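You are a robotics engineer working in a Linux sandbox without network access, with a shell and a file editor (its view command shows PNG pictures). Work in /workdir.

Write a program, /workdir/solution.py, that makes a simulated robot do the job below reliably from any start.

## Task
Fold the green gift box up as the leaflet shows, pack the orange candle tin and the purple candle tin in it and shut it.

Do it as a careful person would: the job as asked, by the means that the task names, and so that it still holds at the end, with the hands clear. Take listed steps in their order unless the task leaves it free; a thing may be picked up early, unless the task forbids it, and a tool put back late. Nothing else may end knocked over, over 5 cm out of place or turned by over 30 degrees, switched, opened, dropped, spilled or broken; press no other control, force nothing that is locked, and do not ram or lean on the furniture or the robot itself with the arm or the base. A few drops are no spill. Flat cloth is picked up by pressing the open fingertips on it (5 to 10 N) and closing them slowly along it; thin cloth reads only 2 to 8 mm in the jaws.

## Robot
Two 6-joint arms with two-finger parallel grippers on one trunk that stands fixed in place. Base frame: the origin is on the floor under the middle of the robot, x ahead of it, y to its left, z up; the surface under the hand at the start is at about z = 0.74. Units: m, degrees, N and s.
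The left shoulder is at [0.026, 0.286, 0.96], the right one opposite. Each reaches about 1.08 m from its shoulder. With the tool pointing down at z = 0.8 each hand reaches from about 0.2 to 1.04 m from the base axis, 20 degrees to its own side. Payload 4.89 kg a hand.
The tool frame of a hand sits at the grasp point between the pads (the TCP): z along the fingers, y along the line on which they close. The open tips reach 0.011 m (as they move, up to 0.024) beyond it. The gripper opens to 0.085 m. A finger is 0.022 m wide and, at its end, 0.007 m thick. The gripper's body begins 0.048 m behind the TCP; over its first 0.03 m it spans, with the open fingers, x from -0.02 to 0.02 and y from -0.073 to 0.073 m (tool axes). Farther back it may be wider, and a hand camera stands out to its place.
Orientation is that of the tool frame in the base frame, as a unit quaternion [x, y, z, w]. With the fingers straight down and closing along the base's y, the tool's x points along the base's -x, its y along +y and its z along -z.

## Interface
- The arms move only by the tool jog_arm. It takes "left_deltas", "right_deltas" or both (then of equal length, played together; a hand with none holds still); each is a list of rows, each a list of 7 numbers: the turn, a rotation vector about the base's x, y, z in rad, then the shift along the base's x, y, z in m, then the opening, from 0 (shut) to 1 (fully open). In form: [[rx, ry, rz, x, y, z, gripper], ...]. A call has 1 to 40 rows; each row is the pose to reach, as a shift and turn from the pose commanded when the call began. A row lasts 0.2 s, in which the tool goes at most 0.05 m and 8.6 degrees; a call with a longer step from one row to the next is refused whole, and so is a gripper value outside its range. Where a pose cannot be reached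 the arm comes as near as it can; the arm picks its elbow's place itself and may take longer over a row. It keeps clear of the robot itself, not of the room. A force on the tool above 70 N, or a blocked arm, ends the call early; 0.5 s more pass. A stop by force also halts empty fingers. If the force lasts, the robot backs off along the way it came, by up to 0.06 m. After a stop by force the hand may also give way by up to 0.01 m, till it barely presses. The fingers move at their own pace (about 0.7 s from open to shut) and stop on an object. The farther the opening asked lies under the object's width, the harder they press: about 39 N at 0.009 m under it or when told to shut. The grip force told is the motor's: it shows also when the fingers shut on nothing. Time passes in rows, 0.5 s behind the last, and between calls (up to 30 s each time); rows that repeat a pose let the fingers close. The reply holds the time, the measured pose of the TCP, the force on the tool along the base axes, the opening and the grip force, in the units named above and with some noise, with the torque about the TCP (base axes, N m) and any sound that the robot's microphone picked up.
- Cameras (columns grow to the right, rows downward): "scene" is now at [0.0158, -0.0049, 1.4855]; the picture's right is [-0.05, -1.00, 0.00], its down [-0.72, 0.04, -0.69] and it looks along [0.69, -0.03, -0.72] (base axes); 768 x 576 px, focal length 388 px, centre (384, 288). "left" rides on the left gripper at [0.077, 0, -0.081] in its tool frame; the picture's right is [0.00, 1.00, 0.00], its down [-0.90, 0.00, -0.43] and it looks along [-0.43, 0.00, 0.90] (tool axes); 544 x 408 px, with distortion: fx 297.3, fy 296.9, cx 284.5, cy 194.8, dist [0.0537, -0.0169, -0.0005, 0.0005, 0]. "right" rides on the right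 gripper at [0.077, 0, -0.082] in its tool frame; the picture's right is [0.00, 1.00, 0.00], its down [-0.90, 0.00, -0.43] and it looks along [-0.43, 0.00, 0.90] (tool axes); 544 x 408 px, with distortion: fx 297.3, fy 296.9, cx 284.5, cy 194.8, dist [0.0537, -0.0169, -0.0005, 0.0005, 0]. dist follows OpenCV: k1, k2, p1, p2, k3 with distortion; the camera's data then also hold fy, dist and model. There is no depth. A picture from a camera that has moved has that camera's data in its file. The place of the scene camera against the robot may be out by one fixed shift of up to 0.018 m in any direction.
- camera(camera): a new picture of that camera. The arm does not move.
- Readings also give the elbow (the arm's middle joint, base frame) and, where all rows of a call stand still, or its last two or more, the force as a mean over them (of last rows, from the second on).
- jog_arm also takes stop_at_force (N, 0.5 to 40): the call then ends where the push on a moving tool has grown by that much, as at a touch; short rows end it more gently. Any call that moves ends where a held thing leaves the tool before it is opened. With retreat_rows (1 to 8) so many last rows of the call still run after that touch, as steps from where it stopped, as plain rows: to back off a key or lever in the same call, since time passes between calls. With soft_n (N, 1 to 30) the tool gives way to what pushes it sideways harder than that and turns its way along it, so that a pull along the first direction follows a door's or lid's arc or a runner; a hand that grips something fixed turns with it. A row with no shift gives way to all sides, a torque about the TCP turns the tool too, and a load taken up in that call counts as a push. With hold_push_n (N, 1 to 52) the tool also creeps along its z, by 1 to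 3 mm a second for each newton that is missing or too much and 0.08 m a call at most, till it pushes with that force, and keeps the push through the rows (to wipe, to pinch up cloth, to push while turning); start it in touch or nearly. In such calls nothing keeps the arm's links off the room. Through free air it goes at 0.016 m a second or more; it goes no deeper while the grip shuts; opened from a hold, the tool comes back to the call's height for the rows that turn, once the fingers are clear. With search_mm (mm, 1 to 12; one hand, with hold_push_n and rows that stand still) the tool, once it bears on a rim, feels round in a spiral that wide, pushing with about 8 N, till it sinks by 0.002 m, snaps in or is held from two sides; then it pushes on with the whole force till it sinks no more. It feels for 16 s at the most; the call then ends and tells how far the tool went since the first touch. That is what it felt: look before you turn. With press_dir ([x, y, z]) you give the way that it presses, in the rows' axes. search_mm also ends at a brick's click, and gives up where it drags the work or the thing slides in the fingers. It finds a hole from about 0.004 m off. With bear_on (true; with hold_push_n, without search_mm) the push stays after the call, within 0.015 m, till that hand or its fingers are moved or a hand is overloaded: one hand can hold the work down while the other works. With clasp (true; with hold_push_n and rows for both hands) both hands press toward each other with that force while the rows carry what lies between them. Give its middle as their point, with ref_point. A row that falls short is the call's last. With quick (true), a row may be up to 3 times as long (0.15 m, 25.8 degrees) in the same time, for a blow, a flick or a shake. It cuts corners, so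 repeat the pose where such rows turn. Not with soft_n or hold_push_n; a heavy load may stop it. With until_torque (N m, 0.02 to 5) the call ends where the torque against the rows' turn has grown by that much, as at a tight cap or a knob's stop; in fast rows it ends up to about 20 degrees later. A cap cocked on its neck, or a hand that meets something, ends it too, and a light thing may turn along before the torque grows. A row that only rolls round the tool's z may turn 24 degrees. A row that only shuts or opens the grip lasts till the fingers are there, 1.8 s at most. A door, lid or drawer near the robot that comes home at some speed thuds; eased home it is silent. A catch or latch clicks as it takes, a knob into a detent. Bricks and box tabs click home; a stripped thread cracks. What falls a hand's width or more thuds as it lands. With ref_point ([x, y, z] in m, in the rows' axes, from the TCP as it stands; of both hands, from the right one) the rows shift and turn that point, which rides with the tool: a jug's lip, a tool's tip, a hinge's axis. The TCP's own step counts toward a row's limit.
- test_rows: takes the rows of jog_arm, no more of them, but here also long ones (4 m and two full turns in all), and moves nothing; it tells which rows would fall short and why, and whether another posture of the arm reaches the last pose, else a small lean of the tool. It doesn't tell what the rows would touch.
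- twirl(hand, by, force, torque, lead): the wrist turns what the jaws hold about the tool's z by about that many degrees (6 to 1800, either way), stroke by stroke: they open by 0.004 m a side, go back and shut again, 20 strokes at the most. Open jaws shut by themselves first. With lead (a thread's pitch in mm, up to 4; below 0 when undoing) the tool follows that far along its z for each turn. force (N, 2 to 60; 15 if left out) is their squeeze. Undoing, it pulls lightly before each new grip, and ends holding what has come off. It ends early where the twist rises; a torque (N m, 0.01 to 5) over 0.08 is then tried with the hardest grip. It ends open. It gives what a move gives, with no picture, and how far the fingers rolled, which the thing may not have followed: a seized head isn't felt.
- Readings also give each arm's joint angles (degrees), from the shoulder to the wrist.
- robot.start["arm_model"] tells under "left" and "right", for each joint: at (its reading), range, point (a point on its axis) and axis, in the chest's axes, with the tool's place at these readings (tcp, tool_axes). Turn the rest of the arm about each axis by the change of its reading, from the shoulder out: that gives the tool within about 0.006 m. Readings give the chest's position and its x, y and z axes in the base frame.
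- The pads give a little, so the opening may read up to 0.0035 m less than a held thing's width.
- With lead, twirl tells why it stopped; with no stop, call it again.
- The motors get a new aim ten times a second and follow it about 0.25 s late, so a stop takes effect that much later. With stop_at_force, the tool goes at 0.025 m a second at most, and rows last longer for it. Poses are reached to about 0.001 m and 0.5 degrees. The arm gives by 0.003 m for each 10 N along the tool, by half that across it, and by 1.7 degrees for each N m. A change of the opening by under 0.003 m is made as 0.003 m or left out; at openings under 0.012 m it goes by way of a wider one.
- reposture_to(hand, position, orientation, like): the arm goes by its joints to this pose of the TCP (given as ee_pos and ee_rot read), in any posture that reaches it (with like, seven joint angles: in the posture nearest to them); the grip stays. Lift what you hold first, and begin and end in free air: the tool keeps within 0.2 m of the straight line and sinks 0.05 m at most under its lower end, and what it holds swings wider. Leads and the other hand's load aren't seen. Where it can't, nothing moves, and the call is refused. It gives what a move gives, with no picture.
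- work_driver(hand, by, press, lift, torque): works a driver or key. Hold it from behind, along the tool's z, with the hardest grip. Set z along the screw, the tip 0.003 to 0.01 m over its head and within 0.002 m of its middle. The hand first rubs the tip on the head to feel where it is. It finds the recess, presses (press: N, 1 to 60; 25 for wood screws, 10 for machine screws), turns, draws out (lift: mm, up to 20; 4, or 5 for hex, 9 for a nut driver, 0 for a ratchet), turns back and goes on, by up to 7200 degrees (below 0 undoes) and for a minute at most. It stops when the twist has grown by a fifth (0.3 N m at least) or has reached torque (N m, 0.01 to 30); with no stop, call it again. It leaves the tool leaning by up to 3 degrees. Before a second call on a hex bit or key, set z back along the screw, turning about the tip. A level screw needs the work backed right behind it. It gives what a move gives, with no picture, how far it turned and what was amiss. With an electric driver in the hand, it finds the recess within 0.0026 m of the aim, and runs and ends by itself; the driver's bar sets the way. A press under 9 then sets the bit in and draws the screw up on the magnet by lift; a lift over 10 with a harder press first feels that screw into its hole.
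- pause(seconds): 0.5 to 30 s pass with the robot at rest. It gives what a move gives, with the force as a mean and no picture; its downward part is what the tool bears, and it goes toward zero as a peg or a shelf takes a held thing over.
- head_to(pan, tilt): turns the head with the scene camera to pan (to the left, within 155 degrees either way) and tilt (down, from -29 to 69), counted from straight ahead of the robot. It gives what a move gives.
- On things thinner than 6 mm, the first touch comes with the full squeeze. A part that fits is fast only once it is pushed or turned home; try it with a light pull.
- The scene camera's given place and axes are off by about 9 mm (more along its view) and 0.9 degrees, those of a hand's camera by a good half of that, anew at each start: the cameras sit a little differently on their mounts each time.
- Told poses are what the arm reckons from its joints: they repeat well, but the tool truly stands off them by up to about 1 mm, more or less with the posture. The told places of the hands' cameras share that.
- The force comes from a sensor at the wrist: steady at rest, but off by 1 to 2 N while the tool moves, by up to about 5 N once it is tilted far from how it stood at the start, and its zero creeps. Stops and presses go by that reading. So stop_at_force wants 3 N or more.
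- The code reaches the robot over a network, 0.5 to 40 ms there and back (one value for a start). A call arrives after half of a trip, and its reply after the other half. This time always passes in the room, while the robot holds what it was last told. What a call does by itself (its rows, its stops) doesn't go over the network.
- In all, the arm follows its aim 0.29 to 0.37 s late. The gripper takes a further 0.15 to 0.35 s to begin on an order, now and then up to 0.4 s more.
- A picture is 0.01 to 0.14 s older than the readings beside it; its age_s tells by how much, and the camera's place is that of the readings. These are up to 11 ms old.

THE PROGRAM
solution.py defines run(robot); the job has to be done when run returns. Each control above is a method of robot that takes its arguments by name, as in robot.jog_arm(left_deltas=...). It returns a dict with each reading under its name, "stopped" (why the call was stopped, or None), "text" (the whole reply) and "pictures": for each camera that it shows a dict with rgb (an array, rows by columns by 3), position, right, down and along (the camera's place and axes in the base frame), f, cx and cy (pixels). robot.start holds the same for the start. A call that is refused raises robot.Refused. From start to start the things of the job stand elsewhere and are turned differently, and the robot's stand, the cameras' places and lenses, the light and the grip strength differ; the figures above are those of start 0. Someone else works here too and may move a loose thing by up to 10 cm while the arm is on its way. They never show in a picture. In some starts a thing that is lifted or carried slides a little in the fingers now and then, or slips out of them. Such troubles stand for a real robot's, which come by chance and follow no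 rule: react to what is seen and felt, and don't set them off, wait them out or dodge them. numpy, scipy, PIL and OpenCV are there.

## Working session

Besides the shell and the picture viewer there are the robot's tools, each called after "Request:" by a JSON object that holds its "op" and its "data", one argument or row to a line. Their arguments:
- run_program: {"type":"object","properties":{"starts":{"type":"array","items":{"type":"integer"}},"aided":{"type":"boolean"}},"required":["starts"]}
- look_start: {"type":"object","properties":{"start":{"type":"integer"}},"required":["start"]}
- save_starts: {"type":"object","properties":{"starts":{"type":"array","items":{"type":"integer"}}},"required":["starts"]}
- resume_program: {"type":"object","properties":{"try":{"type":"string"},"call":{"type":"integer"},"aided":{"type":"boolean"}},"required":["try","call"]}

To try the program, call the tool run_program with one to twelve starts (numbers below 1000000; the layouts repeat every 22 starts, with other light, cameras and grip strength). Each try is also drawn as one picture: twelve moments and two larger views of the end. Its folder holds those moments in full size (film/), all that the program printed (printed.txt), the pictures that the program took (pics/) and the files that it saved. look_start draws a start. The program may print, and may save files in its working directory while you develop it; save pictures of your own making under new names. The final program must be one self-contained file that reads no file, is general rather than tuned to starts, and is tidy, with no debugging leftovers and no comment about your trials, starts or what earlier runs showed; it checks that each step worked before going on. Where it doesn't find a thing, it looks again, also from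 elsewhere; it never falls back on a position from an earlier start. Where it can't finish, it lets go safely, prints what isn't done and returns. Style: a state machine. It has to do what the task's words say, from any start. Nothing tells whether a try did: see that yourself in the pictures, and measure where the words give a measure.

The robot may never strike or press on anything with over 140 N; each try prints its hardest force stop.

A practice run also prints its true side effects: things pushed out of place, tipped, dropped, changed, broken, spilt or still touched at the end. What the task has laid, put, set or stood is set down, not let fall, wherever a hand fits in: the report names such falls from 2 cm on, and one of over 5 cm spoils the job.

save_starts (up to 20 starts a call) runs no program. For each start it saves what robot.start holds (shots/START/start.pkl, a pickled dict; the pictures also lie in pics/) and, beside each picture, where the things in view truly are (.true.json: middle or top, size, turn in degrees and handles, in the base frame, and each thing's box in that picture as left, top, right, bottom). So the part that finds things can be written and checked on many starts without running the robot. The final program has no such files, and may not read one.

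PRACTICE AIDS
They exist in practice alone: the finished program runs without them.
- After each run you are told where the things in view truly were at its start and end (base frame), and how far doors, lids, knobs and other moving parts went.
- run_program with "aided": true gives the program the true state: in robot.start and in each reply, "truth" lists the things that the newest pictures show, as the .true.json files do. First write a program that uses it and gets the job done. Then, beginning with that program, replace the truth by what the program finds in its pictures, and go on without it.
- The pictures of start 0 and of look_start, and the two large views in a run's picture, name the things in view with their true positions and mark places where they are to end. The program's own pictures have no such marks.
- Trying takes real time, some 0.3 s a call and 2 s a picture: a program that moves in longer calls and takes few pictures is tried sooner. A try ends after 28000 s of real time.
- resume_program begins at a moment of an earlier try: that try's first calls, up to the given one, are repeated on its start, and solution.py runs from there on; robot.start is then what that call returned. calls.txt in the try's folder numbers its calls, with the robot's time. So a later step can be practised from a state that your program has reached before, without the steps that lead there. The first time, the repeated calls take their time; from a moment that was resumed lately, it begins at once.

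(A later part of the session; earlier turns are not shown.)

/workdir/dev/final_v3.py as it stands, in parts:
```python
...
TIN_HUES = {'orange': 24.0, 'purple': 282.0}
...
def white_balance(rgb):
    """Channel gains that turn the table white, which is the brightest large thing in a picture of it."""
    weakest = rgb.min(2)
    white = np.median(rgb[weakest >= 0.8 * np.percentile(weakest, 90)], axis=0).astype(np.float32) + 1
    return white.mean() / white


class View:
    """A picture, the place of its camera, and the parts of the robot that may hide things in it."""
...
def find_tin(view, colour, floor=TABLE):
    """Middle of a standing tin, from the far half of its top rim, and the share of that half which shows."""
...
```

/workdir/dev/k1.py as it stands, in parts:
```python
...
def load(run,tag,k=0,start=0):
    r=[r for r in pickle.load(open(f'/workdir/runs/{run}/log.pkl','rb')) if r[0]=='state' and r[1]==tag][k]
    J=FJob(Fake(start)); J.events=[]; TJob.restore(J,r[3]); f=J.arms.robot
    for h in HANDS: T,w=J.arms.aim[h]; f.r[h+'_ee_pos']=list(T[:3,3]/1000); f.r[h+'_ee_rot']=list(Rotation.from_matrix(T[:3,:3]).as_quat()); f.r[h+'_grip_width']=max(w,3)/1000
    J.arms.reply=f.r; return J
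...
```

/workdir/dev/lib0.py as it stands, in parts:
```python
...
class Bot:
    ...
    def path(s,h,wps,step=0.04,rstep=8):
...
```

```bash
cd /workdir && cmp solution.py dev/final_v3.py && echo same && python3 dev/ends.py pics/ends74.png runs/074_* && for s in 1321 1329 1330; do echo == $s; grep -n -i "left the tool\|thud" runs/074_start$s/calls.txt | cut -c1-200 | head; done; head -c 600 runs/074_start1321/calls.txt
```

```text
same
== 1321
== 1329
== 1330
1 1.9 s jog_arm
2 4.6 s jog_arm
3 5.6 s head_to
4 5.6 s camera
5 10.4 s jog_arm
6 10.4 s camera
7 13.7 s jog_arm
8 13.7 s camera
9 18.2 s jog_arm
10 18.2 s camera
11 21.1 s jog_arm
12 21.1 s camera
13 25.2 s jog_arm
14 25.2 s camera
15 30.3 s jog_arm
16 30.3 s camera
17 33.6 s jog_arm
18 33.6 s camera
19 38.5 s jog_arm
20 38.5 s camera
21 41.4 s jog_arm
22 41.4 s camera
23 45.7 s jog_arm
24 45.7 s camera
25 52.2 s jog_arm
26 52.2 s camera
27 53.5 s jog_arm
28 54.8 s jog_arm
29 56.9 s jog_arm
30 59.5 s jog_arm
31 60.4 s jog_arm
32 62.3 s jog_arm
33 63.8 s jog_arm
34 65.2 s jog_arm
35 65.2 s cam
```

View /workdir/pics/ends74.png

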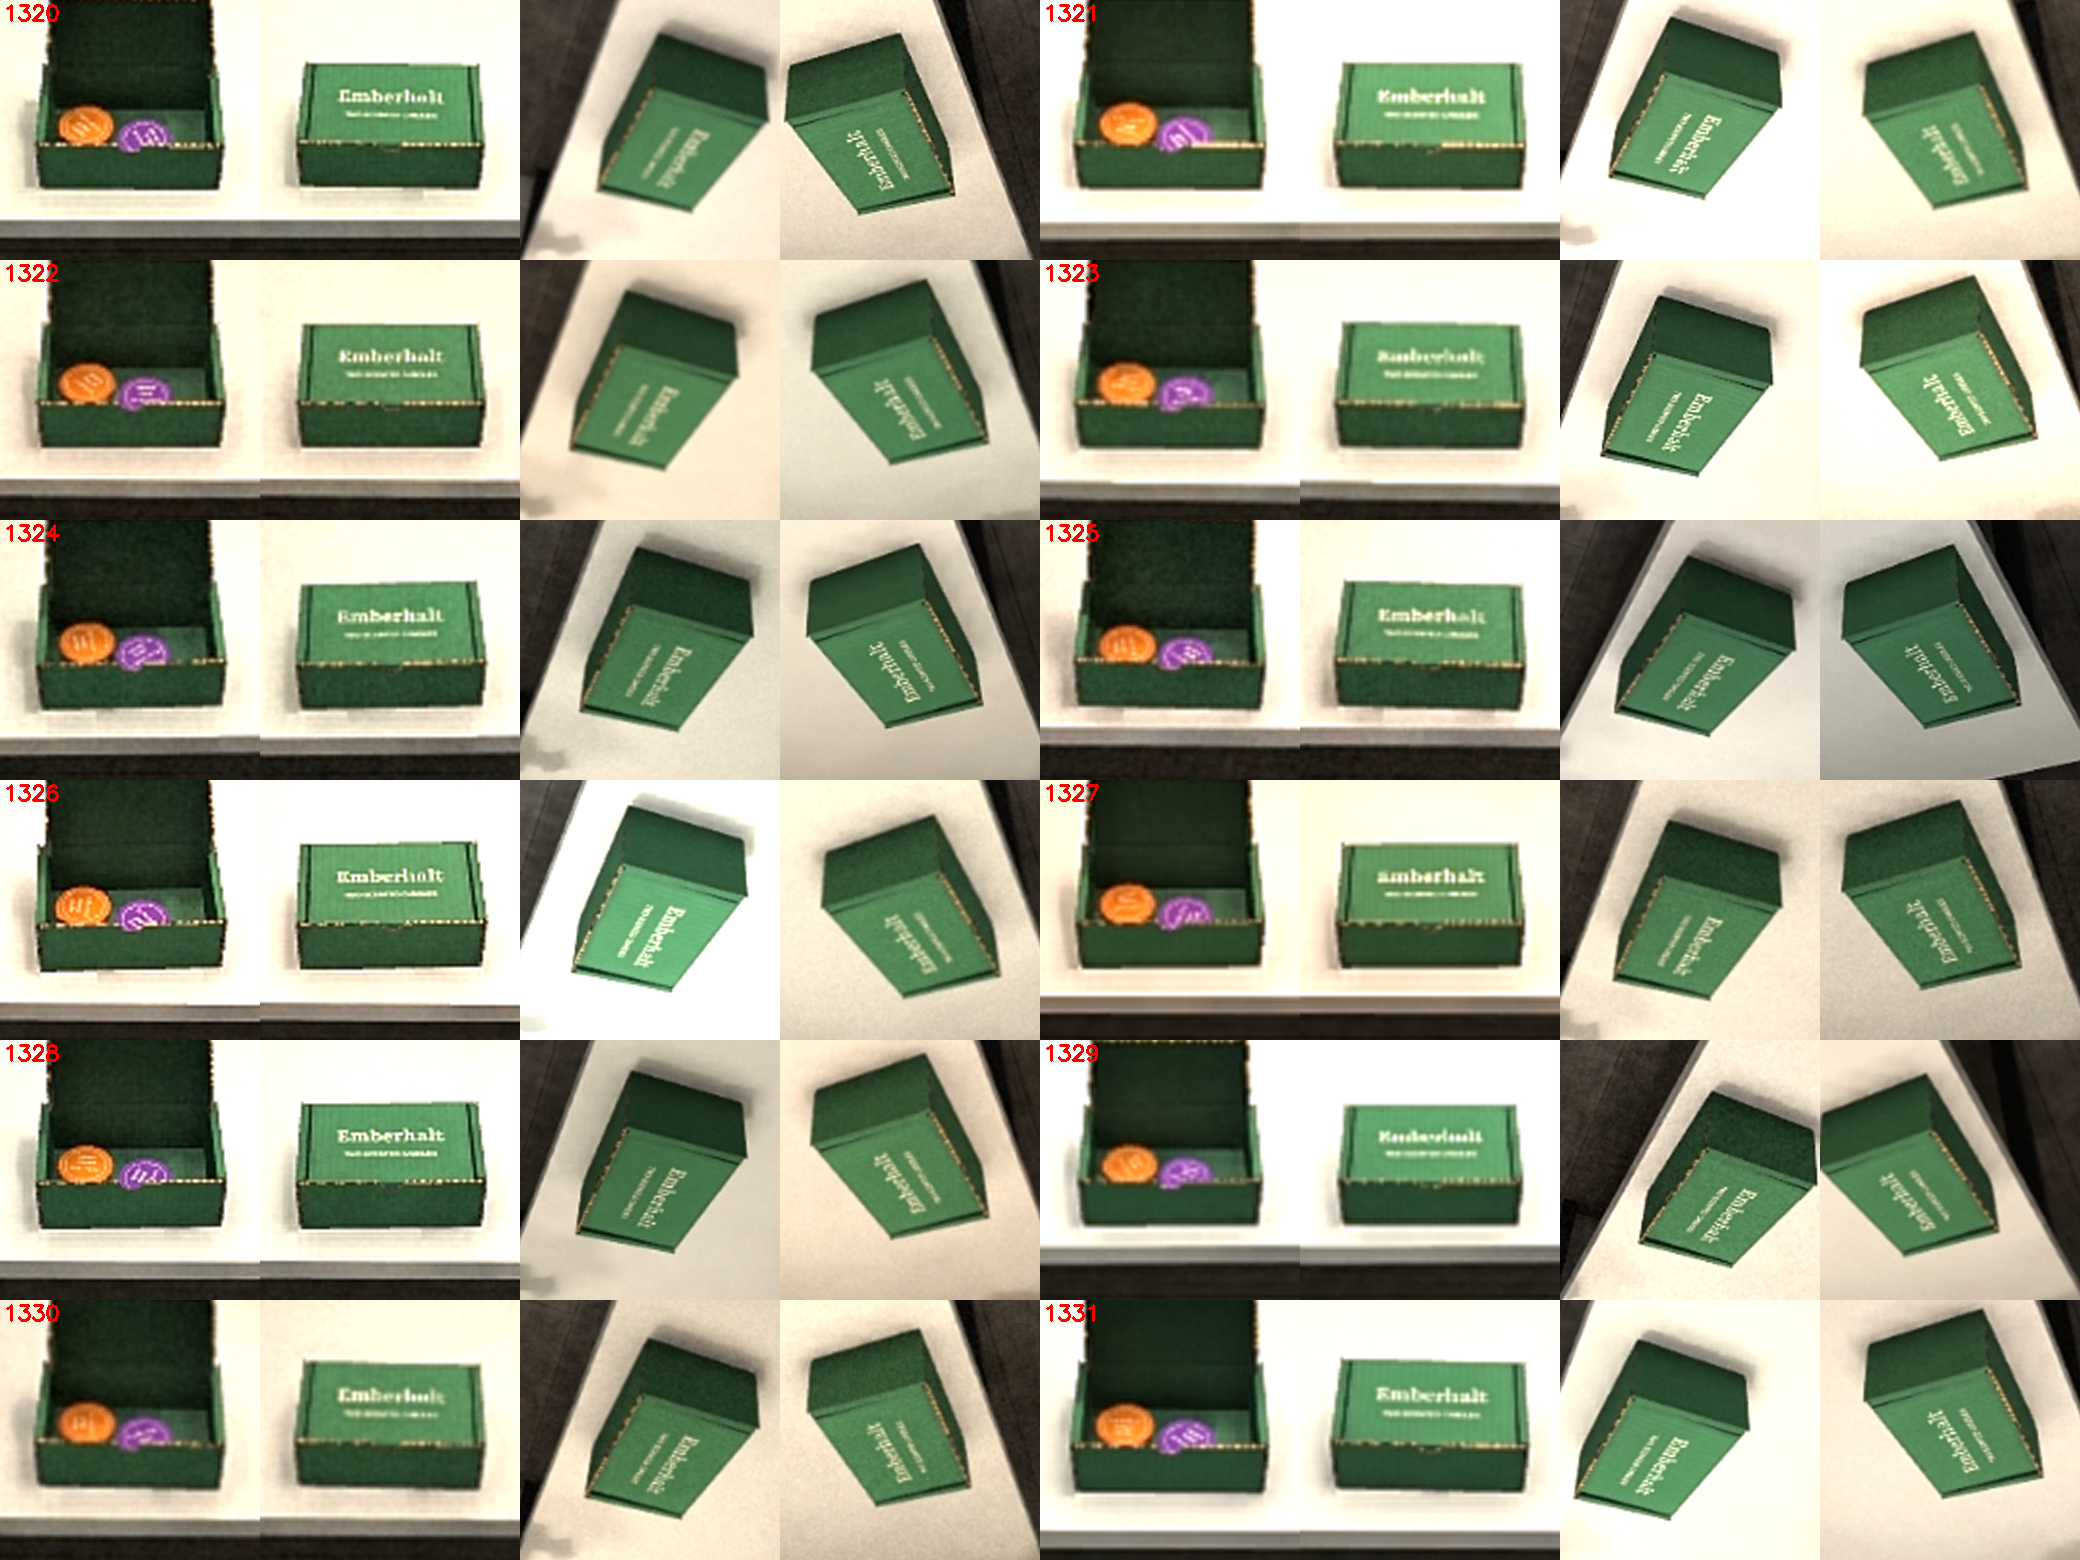

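```bash
cd /workdir && cat > dev/tinhist.py <<'EOF'
import sys,glob,json,os; sys.path.insert(0,'/workdir/dev')
from final_v3 import *
from PIL import Image
for d in sys.argv[1:]:
    L=[l.split() for l in open(d+'/calls.txt')]; cams=[l for l in L if l[3]=='camera']
    files=sorted(glob.glob(d+'/pics/*.png'),key=lambda f:int(os.path.basename(f).split('_')[0]))
    idx=list(zip(cams[::-1],files[::-1]))[::-1]; G={}; last={}; print(d)
    for l,f in idx:
        c=f[:-4].split('_')[-1]; p=json.load(open(f[:-4]+'.json')); p['rgb']=np.array(Image.open(f).convert('RGB'))
        G.setdefault(c,white_balance(p['rgb']))
        if c!='scene' or float(l[1])<430: continue
        v=View(c,p,G[c],np.zeros((0,4)),{c:np.zeros(6)}); out=[]
        for col in TIN_HUES:
            pl,sh=find_tin(v,col); out.append(None if sh<0.5 else tuple(np.round(pl).astype(int).tolist()))
        if float(l[1])<700: print('  ',l[0],l[1],os.path.basename(f),out)
EOF
python3 dev/tinhist.py runs/074_start1321 runs/074_start1329 runs/074_start1330
```

```text
runs/074_start1321
   206 436.3 234_scene.png [(813, 355), (741, -363)]
   210 441.4 238_scene.png [(813, 355), (741, -362)]
   216 446.3 244_scene.png [(813, 355), (741, -362)]
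   242 512.3 272_scene.png [(813, 355), (741, -363)]
   253 527.5 283_scene.png [(820, 5), (741, -363)]
   263 539.4 293_scene.png [(691, 9), (742, -362)]
   267 544.6 297_scene.png [(691, 9), (741, -363)]
   281 567.4 311_scene.png [(691, 39), (741, -362)]
   292 581.8 322_scene.png [(691, 39), (742, -357)]
   302 595.9 332_scene.png [(691, 41), (783, -26)]
   312 607.2 342_scene.png [(692, 40), (666, -18)]
   316 610.4 346_scene.png [(691, 40), (666, -18)]
   337 670.5 368_scene.png [(692, 40), (668, -18)]
   341 673.7 372_scene.png [(692, 40), (668, -18)]
runs/074_start1329
   206 439.8 234_scene.png [(925, 401), (907, -212)]
   210 443.2 238_scene.png [(926, 401), (911, -212)]
   216 448.1 244_scene.png [(925, 402), (914, -208)]
   244 516.5 274_scene.png [(925, 402), (907, -211)]
   255 532.1 285_scene.png [(895, 415), (907, -211)]
   265 547.9 295_scene.png [(808, 3), (907, -212)]
   275 560.8 305_scene.png [(688, 13), (907, -211)]
   279 564.1 309_scene.png [(688, 13), None]
   293 587.4 323_scene.png [(688, 44), (907, -211)]
   303 604.9 333_scene.png [(685, 43), (782, -18)]
   313 616.3 343_scene.png [(687, 44), (665, -15)]
   317 621.5 347_scene.png [(688, 43), (665, -15)]
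   338 682.9 369_scene.png [(690, 44), (666, -14)]
   342 686.5 373_scene.png [(690, 44), (666, -14)]
runs/074_start1330
   227 487.3 260_scene.png [(891, 235), (750, -332)]
   238 502.1 271_scene.png [(891, 237), (750, -333)]
   248 517.3 281_scene.png [(802, -1), (750, -332)]
   258 529.2 291_scene.png [(675, 9), (750, -332)]
   262 532.6 295_scene.png [(675, 9), (752, -332)]
   276 555.9 309_scene.png [(677, 41), (750, -333)]
   286 570.3 319_scene.png [(674, 40), (766, -32)]
   296 581.5 329_scene.png [(678, 40), (652, -18)]
   300 584.8 333_scene.png [(677, 40), (652, -19)]
   321 644.6 355_scene.png [(678, 40), (654, -19)]
   325 647.8 359_scene.png [(679, 40), (652, -19)]
```

Request:
{"op": "run_program", "data": {
  "starts": [1332,1333,1334,1335,1336]
}}

```text
start 1332: the program ran to its end; ended at 803 s after 386 calls; force stops 0; side effects: none; picture: runs/075_start1332/film.png
truly, at the start (base frame, m): green gift box middle [0.766, -0.019, 0.741], turned -82.0 degrees; candle tin middle [0.929, 0.226, 0.751], turned -47.0 degrees; green gift box inside top [0.77, -0.018, 0.743], turned -82.0 degrees; candle tin middle [0.708, -0.274, 0.751], turned 125.0 degrees; green gift box right front ear middle [0.696, -0.138, 0.741], turned to -0.0 degrees (shut 90.0, open 0.0); green gift box left inner wall middle [0.739, 0.174, 0.741], turned to 0.0 degrees (shut 90.0, open 0.0); green gift box left wall top middle [0.744, 0.138, 0.741], turned to 0.0 degrees (shut 90.0, open 0.0); green gift box left front ear middle [0.666, 0.077, 0.741], turned to -0.0 degrees (shut 90.0, open 0.0); green gift box front wall middle [0.68, -0.031, 0.741], turned to 0.0 degrees (shut 90.0, open 0.0); green gift box right wall top middle [0.788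, -0.176, 0.741], turned to 0.0 degrees (shut 90.0, open 0.0); green gift box right inner wall middle [0.793, -0.212, 0.741], turned to 0.0 degrees (shut 90.0, open 0.0); green gift box right outer wall middle [0.783, -0.14, 0.741], turned to -0.0 degrees (shut 90.0, open 0.0); green gift box left outer wall middle [0.749, 0.102, 0.741], turned to -0.0 degrees (shut 90.0, open 0.0); green gift box left back ear middle [0.836, 0.101, 0.741], turned to 0.0 degrees (shut 90.0, open 0.0); green gift box right back ear middle [0.866, -0.115, 0.741], turned to 0.0 degrees (shut 90.0, open 0.0)
truly, at the end (base frame, m): green gift box right wall top middle [0.669, -0.087, 0.808], turned to 91.4 degrees (shut 90.0, open 0.0); green gift box left wall top middle [0.674, 0.083, 0.808], turned to 90.5 degrees (shut 90.0, open 0.0); green gift box right outer wall middle [0.669, -0.091, 0.775], turned to 89.6 degrees (shut 90.0, open 0.0); green gift box right lid wing middle [0.671, -0.079, 0.781], turned to 91.0 degrees (shut 90.0, open 0.0); green gift box right inner wall middle [0.67, -0.083, 0.775], turned to 88.0 degrees (shut 90.0, open 0.0); green gift box left outer wall middle [0.674, 0.086, 0.775], turned to 89.6 degrees (shut 90.0, open 0.0); green gift box left lid wing middle [0.675, 0.075, 0.781], turned to 90.4 degrees (shut 90.0, open 0.0); green gift box left inner wall middle [0.674, 0.079, 0.776], turned to 88.9 degrees (shut 90.0, open 0.0); dome nut middle [0.675, -0.605, 0.758], turned -90.0 degrees
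truly, parts that move: green gift box right front ear turns from 90 (shut) to 0 (open) degrees: -0 at the start, -20.8 to 139.3 on the way, 89.5 at the end; green gift box left inner wall turns from 90 (shut) to 0 (open) degrees: 0 at the start, -1.1 to 99.3 on the way, 88.9 at the end; green gift box left wall top turns from 90 (shut) to 0 (open) degrees: 0 at the start, -1 to 99.4 on the way, 90.5 at the end; green gift box left front ear turns from 90 (shut) to 0 (open) degrees: -0 at the start, -20.8 to 140.1 on the way, 89.5 at the end; green gift box front wall turns from 90 (shut) to 0 (open) degrees: 0 at the start, 0 to 145.6 on the way, 89.3 at the end; green gift box right wall top turns from 90 (shut) to 0 (open) degrees: 0 at the start, -1.2 to 96.7 on the way, 91.4 at the end; green gift box right inner wall turns from 90 (shut) to 0 (open) degrees: 0 at the start, -1.2 to 99.7 on the way, 88 at the end; green gift box right outer wall turns from 90 (shut) to 0 (open) degrees: -0 at the start, -1 to 90.2 on the way, 89.6 at the end
The box is folded, packed and shut.

start 1333: the program ran to its end; ended at 839 s after 402 calls; force stops 0; side effects: none; picture: runs/075_start1333/film.png
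truly, at the start (base frame, m): green gift box middle [0.75, -0.039, 0.741], turned -69.0 degrees; candle tin middle [0.781, 0.218, 0.751], turned -92.0 degrees; green gift box inside top [0.754, -0.037, 0.743], turned -69.0 degrees; candle tin middle [1.015, -0.314, 0.751], turned -118.0 degrees; green gift box left inner wall middle [0.681, 0.144, 0.741], turned to 0.0 degrees (shut 90.0, open 0.0); green gift box left front ear middle [0.631, 0.033, 0.741], turned to -0.0 degrees (shut 90.0, open 0.0); green gift box left wall top middle [0.694, 0.11, 0.741], turned to 0.0 degrees (shut 90.0, open 0.0); green gift box left outer wall middle [0.707, 0.076, 0.741], turned to -0.0 degrees (shut 90.0, open 0.0); green gift box front wall middle [0.668, -0.07, 0.741], turned to 0.0 degrees (shut 90.0, open 0.0); green gift box left back ear middle [0.792, 0.094, 0.741], turned to 0.0 degrees (shut 90.0, open 0.0); green gift box right front ear middle [0.708, -0.171, 0.741], turned to -0.0 degrees (shut 90.0, open 0.0); green gift box back wall middle [0.832, -0.007, 0.741], turned to -0.0 degrees (shut 90.0, open 0.0); green gift box left lid wing middle [0.876, 0.118, 0.741], turned to 0.0 degrees (shut 90.0, open 0.0); green gift box right outer wall middle [0.793, -0.153, 0.741], turned to -0.0 degrees (shut 90.0, open 0.0); green gift box right wall top middle [0.806, -0.187, 0.741], turned to 0.0 degrees (shut 90.0, open 0.0)
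truly, at the end (base frame, m): green gift box right wall top middle [0.713, -0.089, 0.809], turned to 89.4 degrees (shut 90.0, open 0.0); green gift box left wall top middle [0.712, 0.082, 0.808], turned to 91.2 degrees (shut 90.0, open 0.0); green gift box right outer wall middle [0.713, -0.092, 0.775], turned to 89.6 degrees (shut 90.0, open 0.0); green gift box right lid wing middle [0.715, -0.08, 0.781], turned to 91.4 degrees (shut 90.0, open 0.0); green gift box left outer wall middle [0.712, 0.085, 0.775], turned to 89.6 degrees (shut 90.0, open 0.0); green gift box right inner wall middle [0.713, -0.085, 0.776], turned to 90.0 degrees (shut 90.0, open 0.0); green gift box left lid wing middle [0.714, 0.073, 0.781], turned to 90.2 degrees (shut 90.0, open 0.0); green gift box left inner wall middle [0.712, 0.078, 0.775], turned to 88.2 degrees (shut 90.0, open 0.0)
truly, parts that move: green gift box left inner wall turns from 90 (shut) to 0 (open) degrees: 0 at the start, -1.1 to 99.6 on the way, 88.2 at the end; green gift box left front ear turns from 90 (shut) to 0 (open) degrees: -0 at the start, -23.7 to 139.9 on the way, 89.5 at the end; green gift box left wall top turns from 90 (shut) to 0 (open) degrees: 0 at the start, -0.9 to 99.1 on the way, 91.2 at the end; green gift box left outer wall turns from 90 (shut) to 0 (open) degrees: -0 at the start, -0.3 to 90.3 on the way, 89.6 at the end; green gift box front wall turns from 90 (shut) to 0 (open) degrees: 0 at the start, 0 to 146.7 on the way, 89.3 at the end; green gift box left back ear turns from 90 (shut) to 0 (open) degrees: 0 at the start, -0.4 to 148.5 on the way, 89.5 at the end; green gift box right front ear turns from 90 (shut) to 0 (open) degrees: -0 at the start, -23.7 to 139.4 on the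 way, 89.5 at the end; green gift box back wall turns from 90 (shut) to 0 (open) degrees: -0 at the start, -0.2 to 134.2 on the way, 91.1 at the end
The box is folded, packed and shut.

start 1334: the program ran to its end; ended at 795 s after 383 calls; force stops 0; side effects: none; picture: runs/075_start1334/film.png
truly, at the start (base frame, m): green gift box middle [0.755, 0.064, 0.741], turned -82.0 degrees; candle tin middle [0.716, 0.379, 0.751], turned 98.0 degrees; green gift box inside top [0.759, 0.065, 0.743], turned -82.0 degrees; candle tin middle [0.816, -0.259, 0.751], turned -160.0 degrees; green gift box left inner wall middle [0.729, 0.258, 0.741], turned to 0.0 degrees (shut 90.0, open 0.0); green gift box left wall top middle [0.734, 0.222, 0.741], turned to 0.0 degrees (shut 90.0, open 0.0); green gift box left outer wall middle [0.739, 0.185, 0.741], turned to -0.0 degrees (shut 90.0, open 0.0); green gift box left front ear middle [0.655, 0.161, 0.741], turned to -0.0 degrees (shut 90.0, open 0.0); green gift box left back ear middle [0.826, 0.183, 0.741], turned to 0.0 degrees (shut 90.0, open 0.0); green gift box right front ear middle [0.684, -0.055, 0.741], turned to -0.0 degrees (shut 90.0, open 0.0); green gift box front wall middle [0.669, 0.053, 0.741], turned to 0.0 degrees (shut 90.0, open 0.0); green gift box left lid wing middle [0.914, 0.188, 0.741], turned to 0.0 degrees (shut 90.0, open 0.0); green gift box right inner wall middle [0.781, -0.129, 0.741], turned to 0.0 degrees (shut 90.0, open 0.0); green gift box right wall top middle [0.776, -0.093, 0.741], turned to 0.0 degrees (shut 90.0, open 0.0); green gift box right outer wall middle [0.771, -0.057, 0.741], turned to -0.0 degrees (shut 90.0, open 0.0); green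 gift box back wall middle [0.842, 0.076, 0.741], turned to -0.0 degrees (shut 90.0, open 0.0)
truly, at the end (base frame, m): green gift box right wall top middle [0.666, -0.086, 0.808], turned to 92.3 degrees (shut 90.0, open 0.0); green gift box left wall top middle [0.664, 0.084, 0.808], turned to 91.2 degrees (shut 90.0, open 0.0); dome nut middle [0.675, -0.505, 0.758], turned -90.0 degrees; green gift box right outer wall middle [0.666, -0.09, 0.775], turned to 89.6 degrees (shut 90.0, open 0.0); green gift box left outer wall middle [0.664, 0.087, 0.775], turned to 89.6 degrees (shut 90.0, open 0.0); green gift box right lid wing middle [0.668, -0.078, 0.781], turned to 90.3 degrees (shut 90.0, open 0.0); green gift box right inner wall middle [0.666, -0.083, 0.775], turned to 87.1 degrees (shut 90.0, open 0.0); green gift box left lid wing middle [0.665, 0.075, 0.781], turned to 90.7 degrees (shut 90.0, open 0.0); green gift box left inner wall middle [0.664, 0.08, 0.775], turned to 88.2 degrees (shut 90.0, open 0.0); new cartridge middle [0.773, -0.485, 0.774], turned -90.0 degrees
truly, parts that move: green gift box left inner wall turns from 90 (shut) to 0 (open) degrees: 0 at the start, -1.2 to 103.8 on the way, 88.2 at the end; green gift box left wall top turns from 90 (shut) to 0 (open) degrees: 0 at the start, -1.1 to 99.4 on the way, 91.2 at the end; green gift box left outer wall turns from 90 (shut) to 0 (open) degrees: -0 at the start, -0.9 to 90.3 on the way, 89.6 at the end; green gift box left front ear turns from 90 (shut) to 0 (open) degrees: -0 at the start, -22.8 to 139.5 on the way, 89.5 at the end; green gift box left back ear turns from 90 (shut) to 0 (open) degrees: 0 at the start, -0.7 to 144.5 on the way, 89.5 at the end; green gift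 box right front ear turns from 90 (shut) to 0 (open) degrees: -0 at the start, -22.8 to 140 on the way, 89.5 at the end; green gift box front wall turns from 90 (shut) to 0 (open) degrees: 0 at the start, 0 to 146.3 on the way, 89.3 at the end; green gift box left lid wing turns from 90 (shut) to 0 (open) degrees: 0 at the start, -1.5 to 152.2 on the way, 90.7 at the end
The box is folded, packed and shut.

start 1335: the program ran to its end; ended at 851 s after 421 calls; force stops 0; side effects: none; picture: runs/075_start1335/film.png
truly, at the start (base frame, m): green gift box middle [0.763, 0.019, 0.741], turned -59.0 degrees; candle tin middle [0.698, 0.341, 0.751], turned 155.0 degrees; green gift box inside top [0.767, 0.021, 0.743], turned -59.0 degrees; candle tin middle [0.78, -0.218, 0.751], turned -148.0 degrees; green gift box right front ear middle [0.745, -0.119, 0.741], turned to -0.0 degrees (shut 90.0, open 0.0); green gift box front wall middle [0.689, -0.026, 0.741], turned to 0.0 degrees (shut 90.0, open 0.0); green gift box right wall top middle [0.845, -0.117, 0.741], turned to 0.0 degrees (shut 90.0, open 0.0); green gift box right inner wall middle [0.863, -0.148, 0.741], turned to 0.0 degrees (shut 90.0, open 0.0); green gift box right outer wall middle [0.826, -0.086, 0.741], turned to -0.0 degrees (shut 90.0, open 0.0); green gift box left inner wall middle [0.663, 0.187, 0.741], turned to 0.0 degrees (shut 90.0, open 0.0); green gift box left wall top middle [0.682, 0.155, 0.741], turned to 0.0 degrees (shut 90.0, open 0.0); green gift box left front ear middle [0.634, 0.068, 0.741], turned to -0.0 degrees (shut 90.0, open 0.0); green gift box left outer wall middle [0.701, 0.124, 0.741], turned to -0.0 degrees (shut 90.0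, open 0.0); dome nut middle [0.675, -0.605, 0.758], turned -90.0 degrees; new cartridge middle [0.773, -0.585, 0.774], turned -90.0 degrees; green gift box right back ear middle [0.893, -0.03, 0.741], turned to 0.0 degrees (shut 90.0, open 0.0)
truly, at the end (base frame, m): green gift box left wall top middle [0.669, 0.085, 0.808], turned to 92.5 degrees (shut 90.0, open 0.0); green gift box right wall top middle [0.668, -0.085, 0.808], turned to 90.5 degrees (shut 90.0, open 0.0); green gift box left outer wall middle [0.669, 0.088, 0.775], turned to 89.6 degrees (shut 90.0, open 0.0); green gift box right outer wall middle [0.668, -0.089, 0.775], turned to 89.6 degrees (shut 90.0, open 0.0); green gift box right lid wing middle [0.67, -0.077, 0.781], turned to 89.6 degrees (shut 90.0, open 0.0); green gift box left lid wing middle [0.67, 0.076, 0.781], turned to 90.7 degrees (shut 90.0, open 0.0); green gift box left inner wall middle [0.669, 0.081, 0.775], turned to 86.9 degrees (shut 90.0, open 0.0); green gift box right inner wall middle [0.668, -0.082, 0.776], turned to 88.9 degrees (shut 90.0, open 0.0); dome nut middle [0.675, -0.605, 0.758], turned -90.0 degrees
truly, parts that move: green gift box right front ear turns from 90 (shut) to 0 (open) degrees: -0 at the start, -21.4 to 139.6 on the way, 89.5 at the end; green gift box front wall turns from 90 (shut) to 0 (open) degrees: 0 at the start, 0 to 145.8 on the way, 89.3 at the end; green gift box right wall top turns from 90 (shut) to 0 (open) degrees: 0 at the start, -1.2 to 97.4 on the way, 90.5 at the end; green gift box right inner wall turns from 90 (shut) to 0 (open) degrees: 0 at the start, -1.3 to 100 on the way, 88.9 at the end; green gift box right outer wall turns from 90 (shut) to 0 (open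) degrees: -0 at the start, -1 to 90.1 on the way, 89.6 at the end; green gift box left inner wall turns from 90 (shut) to 0 (open) degrees: 0 at the start, -1.2 to 109.3 on the way, 86.9 at the end; green gift box left wall top turns from 90 (shut) to 0 (open) degrees: 0 at the start, -1.1 to 99.3 on the way, 92.5 at the end; green gift box left front ear turns from 90 (shut) to 0 (open) degrees: -0 at the start, -21.4 to 140.5 on the way, 89.5 at the end
While sliding the blank to the table's edge: the purple tin is not where it was.
The box is folded, packed and shut.

start 1336: the program ran to its end; ended at 863 s after 412 calls; force stops 0; side effects: none; picture: runs/075_start1336/film.png
truly, at the start (base frame, m): green gift box middle [0.853, -0.036, 0.741], turned 56.0 degrees; candle tin middle [0.839, 0.292, 0.751], turned -32.0 degrees; green gift box inside top [0.85, -0.034, 0.743], turned 56.0 degrees; candle tin middle [0.727, -0.345, 0.751], turned -179.0 degrees; green gift box left inner wall middle [0.744, -0.198, 0.741], turned to 0.0 degrees (shut 90.0, open 0.0); green gift box tuck flap middle [0.641, 0.107, 0.741], turned to -0.0 degrees (shut 90.0, open 0.0); green gift box left wall top middle [0.764, -0.168, 0.741], turned to 0.0 degrees (shut 90.0, open 0.0); green gift box left outer wall middle [0.785, -0.137, 0.741], turned to -0.0 degrees (shut 90.0, open 0.0); green gift box lid middle [0.709, 0.061, 0.741], turned to -0.0 degrees (shut 90.0, open 0.0); green gift box left front ear middle [0.864, -0.174, 0.741], turned to -0.0 degrees (shut 90.0, open 0.0); green gift box left back ear middle [0.721, -0.078, 0.741], turned to 0.0 degrees (shut 90.0, open 0.0); green gift box left lid wing middle [0.653, -0.023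, 0.741], turned to 0.0 degrees (shut 90.0, open 0.0); green gift box right lid wing middle [0.766, 0.145, 0.741], turned to 0.0 degrees (shut 90.0, open 0.0); green gift box back wall middle [0.781, 0.013, 0.741], turned to -0.0 degrees (shut 90.0, open 0.0); green gift box right back ear middle [0.843, 0.103, 0.741], turned to 0.0 degrees (shut 90.0, open 0.0)
truly, at the end (base frame, m): green gift box right wall top middle [0.668, -0.087, 0.808], turned to 92.4 degrees (shut 90.0, open 0.0); green gift box left wall top middle [0.67, 0.083, 0.809], turned to 88.7 degrees (shut 90.0, open 0.0); green gift box right outer wall middle [0.668, -0.09, 0.775], turned to 89.6 degrees (shut 90.0, open 0.0); green gift box left outer wall middle [0.67, 0.087, 0.775], turned to 89.6 degrees (shut 90.0, open 0.0); green gift box right lid wing middle [0.67, -0.078, 0.781], turned to 91.0 degrees (shut 90.0, open 0.0); green gift box right inner wall middle [0.668, -0.083, 0.775], turned to 87.0 degrees (shut 90.0, open 0.0); green gift box left lid wing middle [0.671, 0.075, 0.781], turned to 89.5 degrees (shut 90.0, open 0.0); green gift box left inner wall middle [0.67, 0.08, 0.776], turned to 90.7 degrees (shut 90.0, open 0.0)
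truly, parts that move: green gift box left inner wall turns from 90 (shut) to 0 (open) degrees: 0 at the start, -1.3 to 99.7 on the way, 90.7 at the end; green gift box tuck flap turns from 90 (shut) to 0 (open) degrees: -0 at the start, -0.5 to 102.4 on the way, 88.2 at the end; green gift box left wall top turns from 90 (shut) to 0 (open) degrees: 0 at the start, -1.2 to 99.5 on the way, 88.7 at the end; green gift box left outer wall turns from 90 (shut) to 0 (open) degrees: -0 at the start, -1.1 to 90.3 on the way, 89.6 at the end; green gift box lid turns from 90 (shut) to 0 (open) degrees: -0 at the start, -0.6 to 91.4 on the way, 91.4 at the end; green gift box left front ear turns from 90 (shut) to 0 (open) degrees: -0 at the start, -21.4 to 140.1 on the way, 89.5 at the end; green gift box left back ear turns from 90 (shut) to 0 (open) degrees: 0 at the start, -0.2 to 145.2 on the way, 89.5 at the end; green gift box left lid wing turns from 90 (shut) to 0 (open) degrees: 0 at the start, -1.4 to 149.9 on the way, 89.5 at the end
While packing the tins: the right hand missed the purple tin.
The box is folded, packed and shut.
```

```bash
cd /workdir && cmp solution.py dev/final_v3.py && cmp solution.py runs/075_start1336/solution.py && echo "solution.py is the file that was run" && python3 dev/ends.py pics/ends75.png runs/075_* && echo "file reads / leftovers:" && grep -n -i "open(\|pickle\|truth\|import os\|import json\|debug\|todo:\|\.note" solution.py; echo "comments and prints:"; grep -n "#\|print(" solution.py; tail -4 solution.py
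```

```text
solution.py is the file that was run
file reads / leftovers:
1524:            if todo:
1526:                for wall in todo:
1696:            self.reopen()
1734:    def reopen(self):
comments and prints:
18:# ------------------------------------------------------------------ geometry
103:# ------------------------------------------------------------------ the box
194:# ------------------------------------------------------------------ hands and arms
276:# ------------------------------------------------------------------ the robot
397:# ------------------------------------------------------------------ pictures
572:# ------------------------------------------------------------------ fitting the box to pictures
793:# ------------------------------------------------------------------ keeping clear
929:# ------------------------------------------------------------------ handling card and tins
1244:# ------------------------------------------------------------------ the job
1293:                print(f'While {state.value}: {trouble}.')
1296:            print('The box is folded, packed and shut.')
1317:            print(f'While letting go: {trouble}.')
1319:        print('Not done: ' + ', '.join(s.value for s in states[states.index(state):-1]) + '.')
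1321:    # Where the box stands for the front wall, for the back wall, and for all that follows.


def run(robot):
    Job(robot).run()
```

View /workdir/pics/ends75.png

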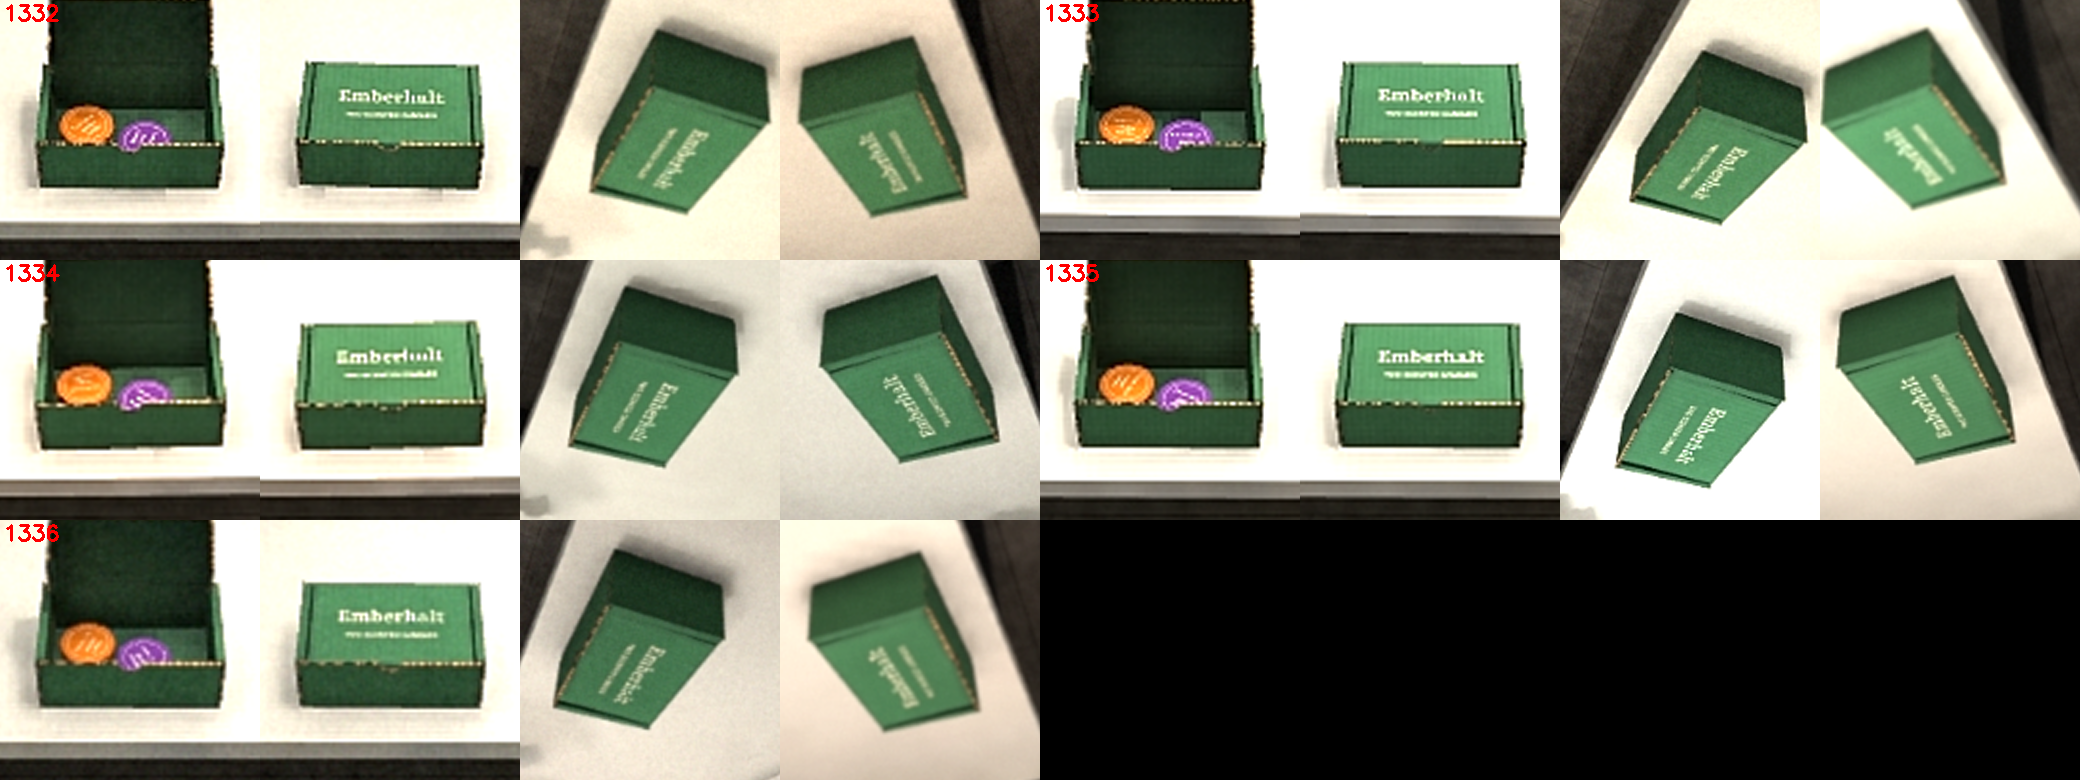

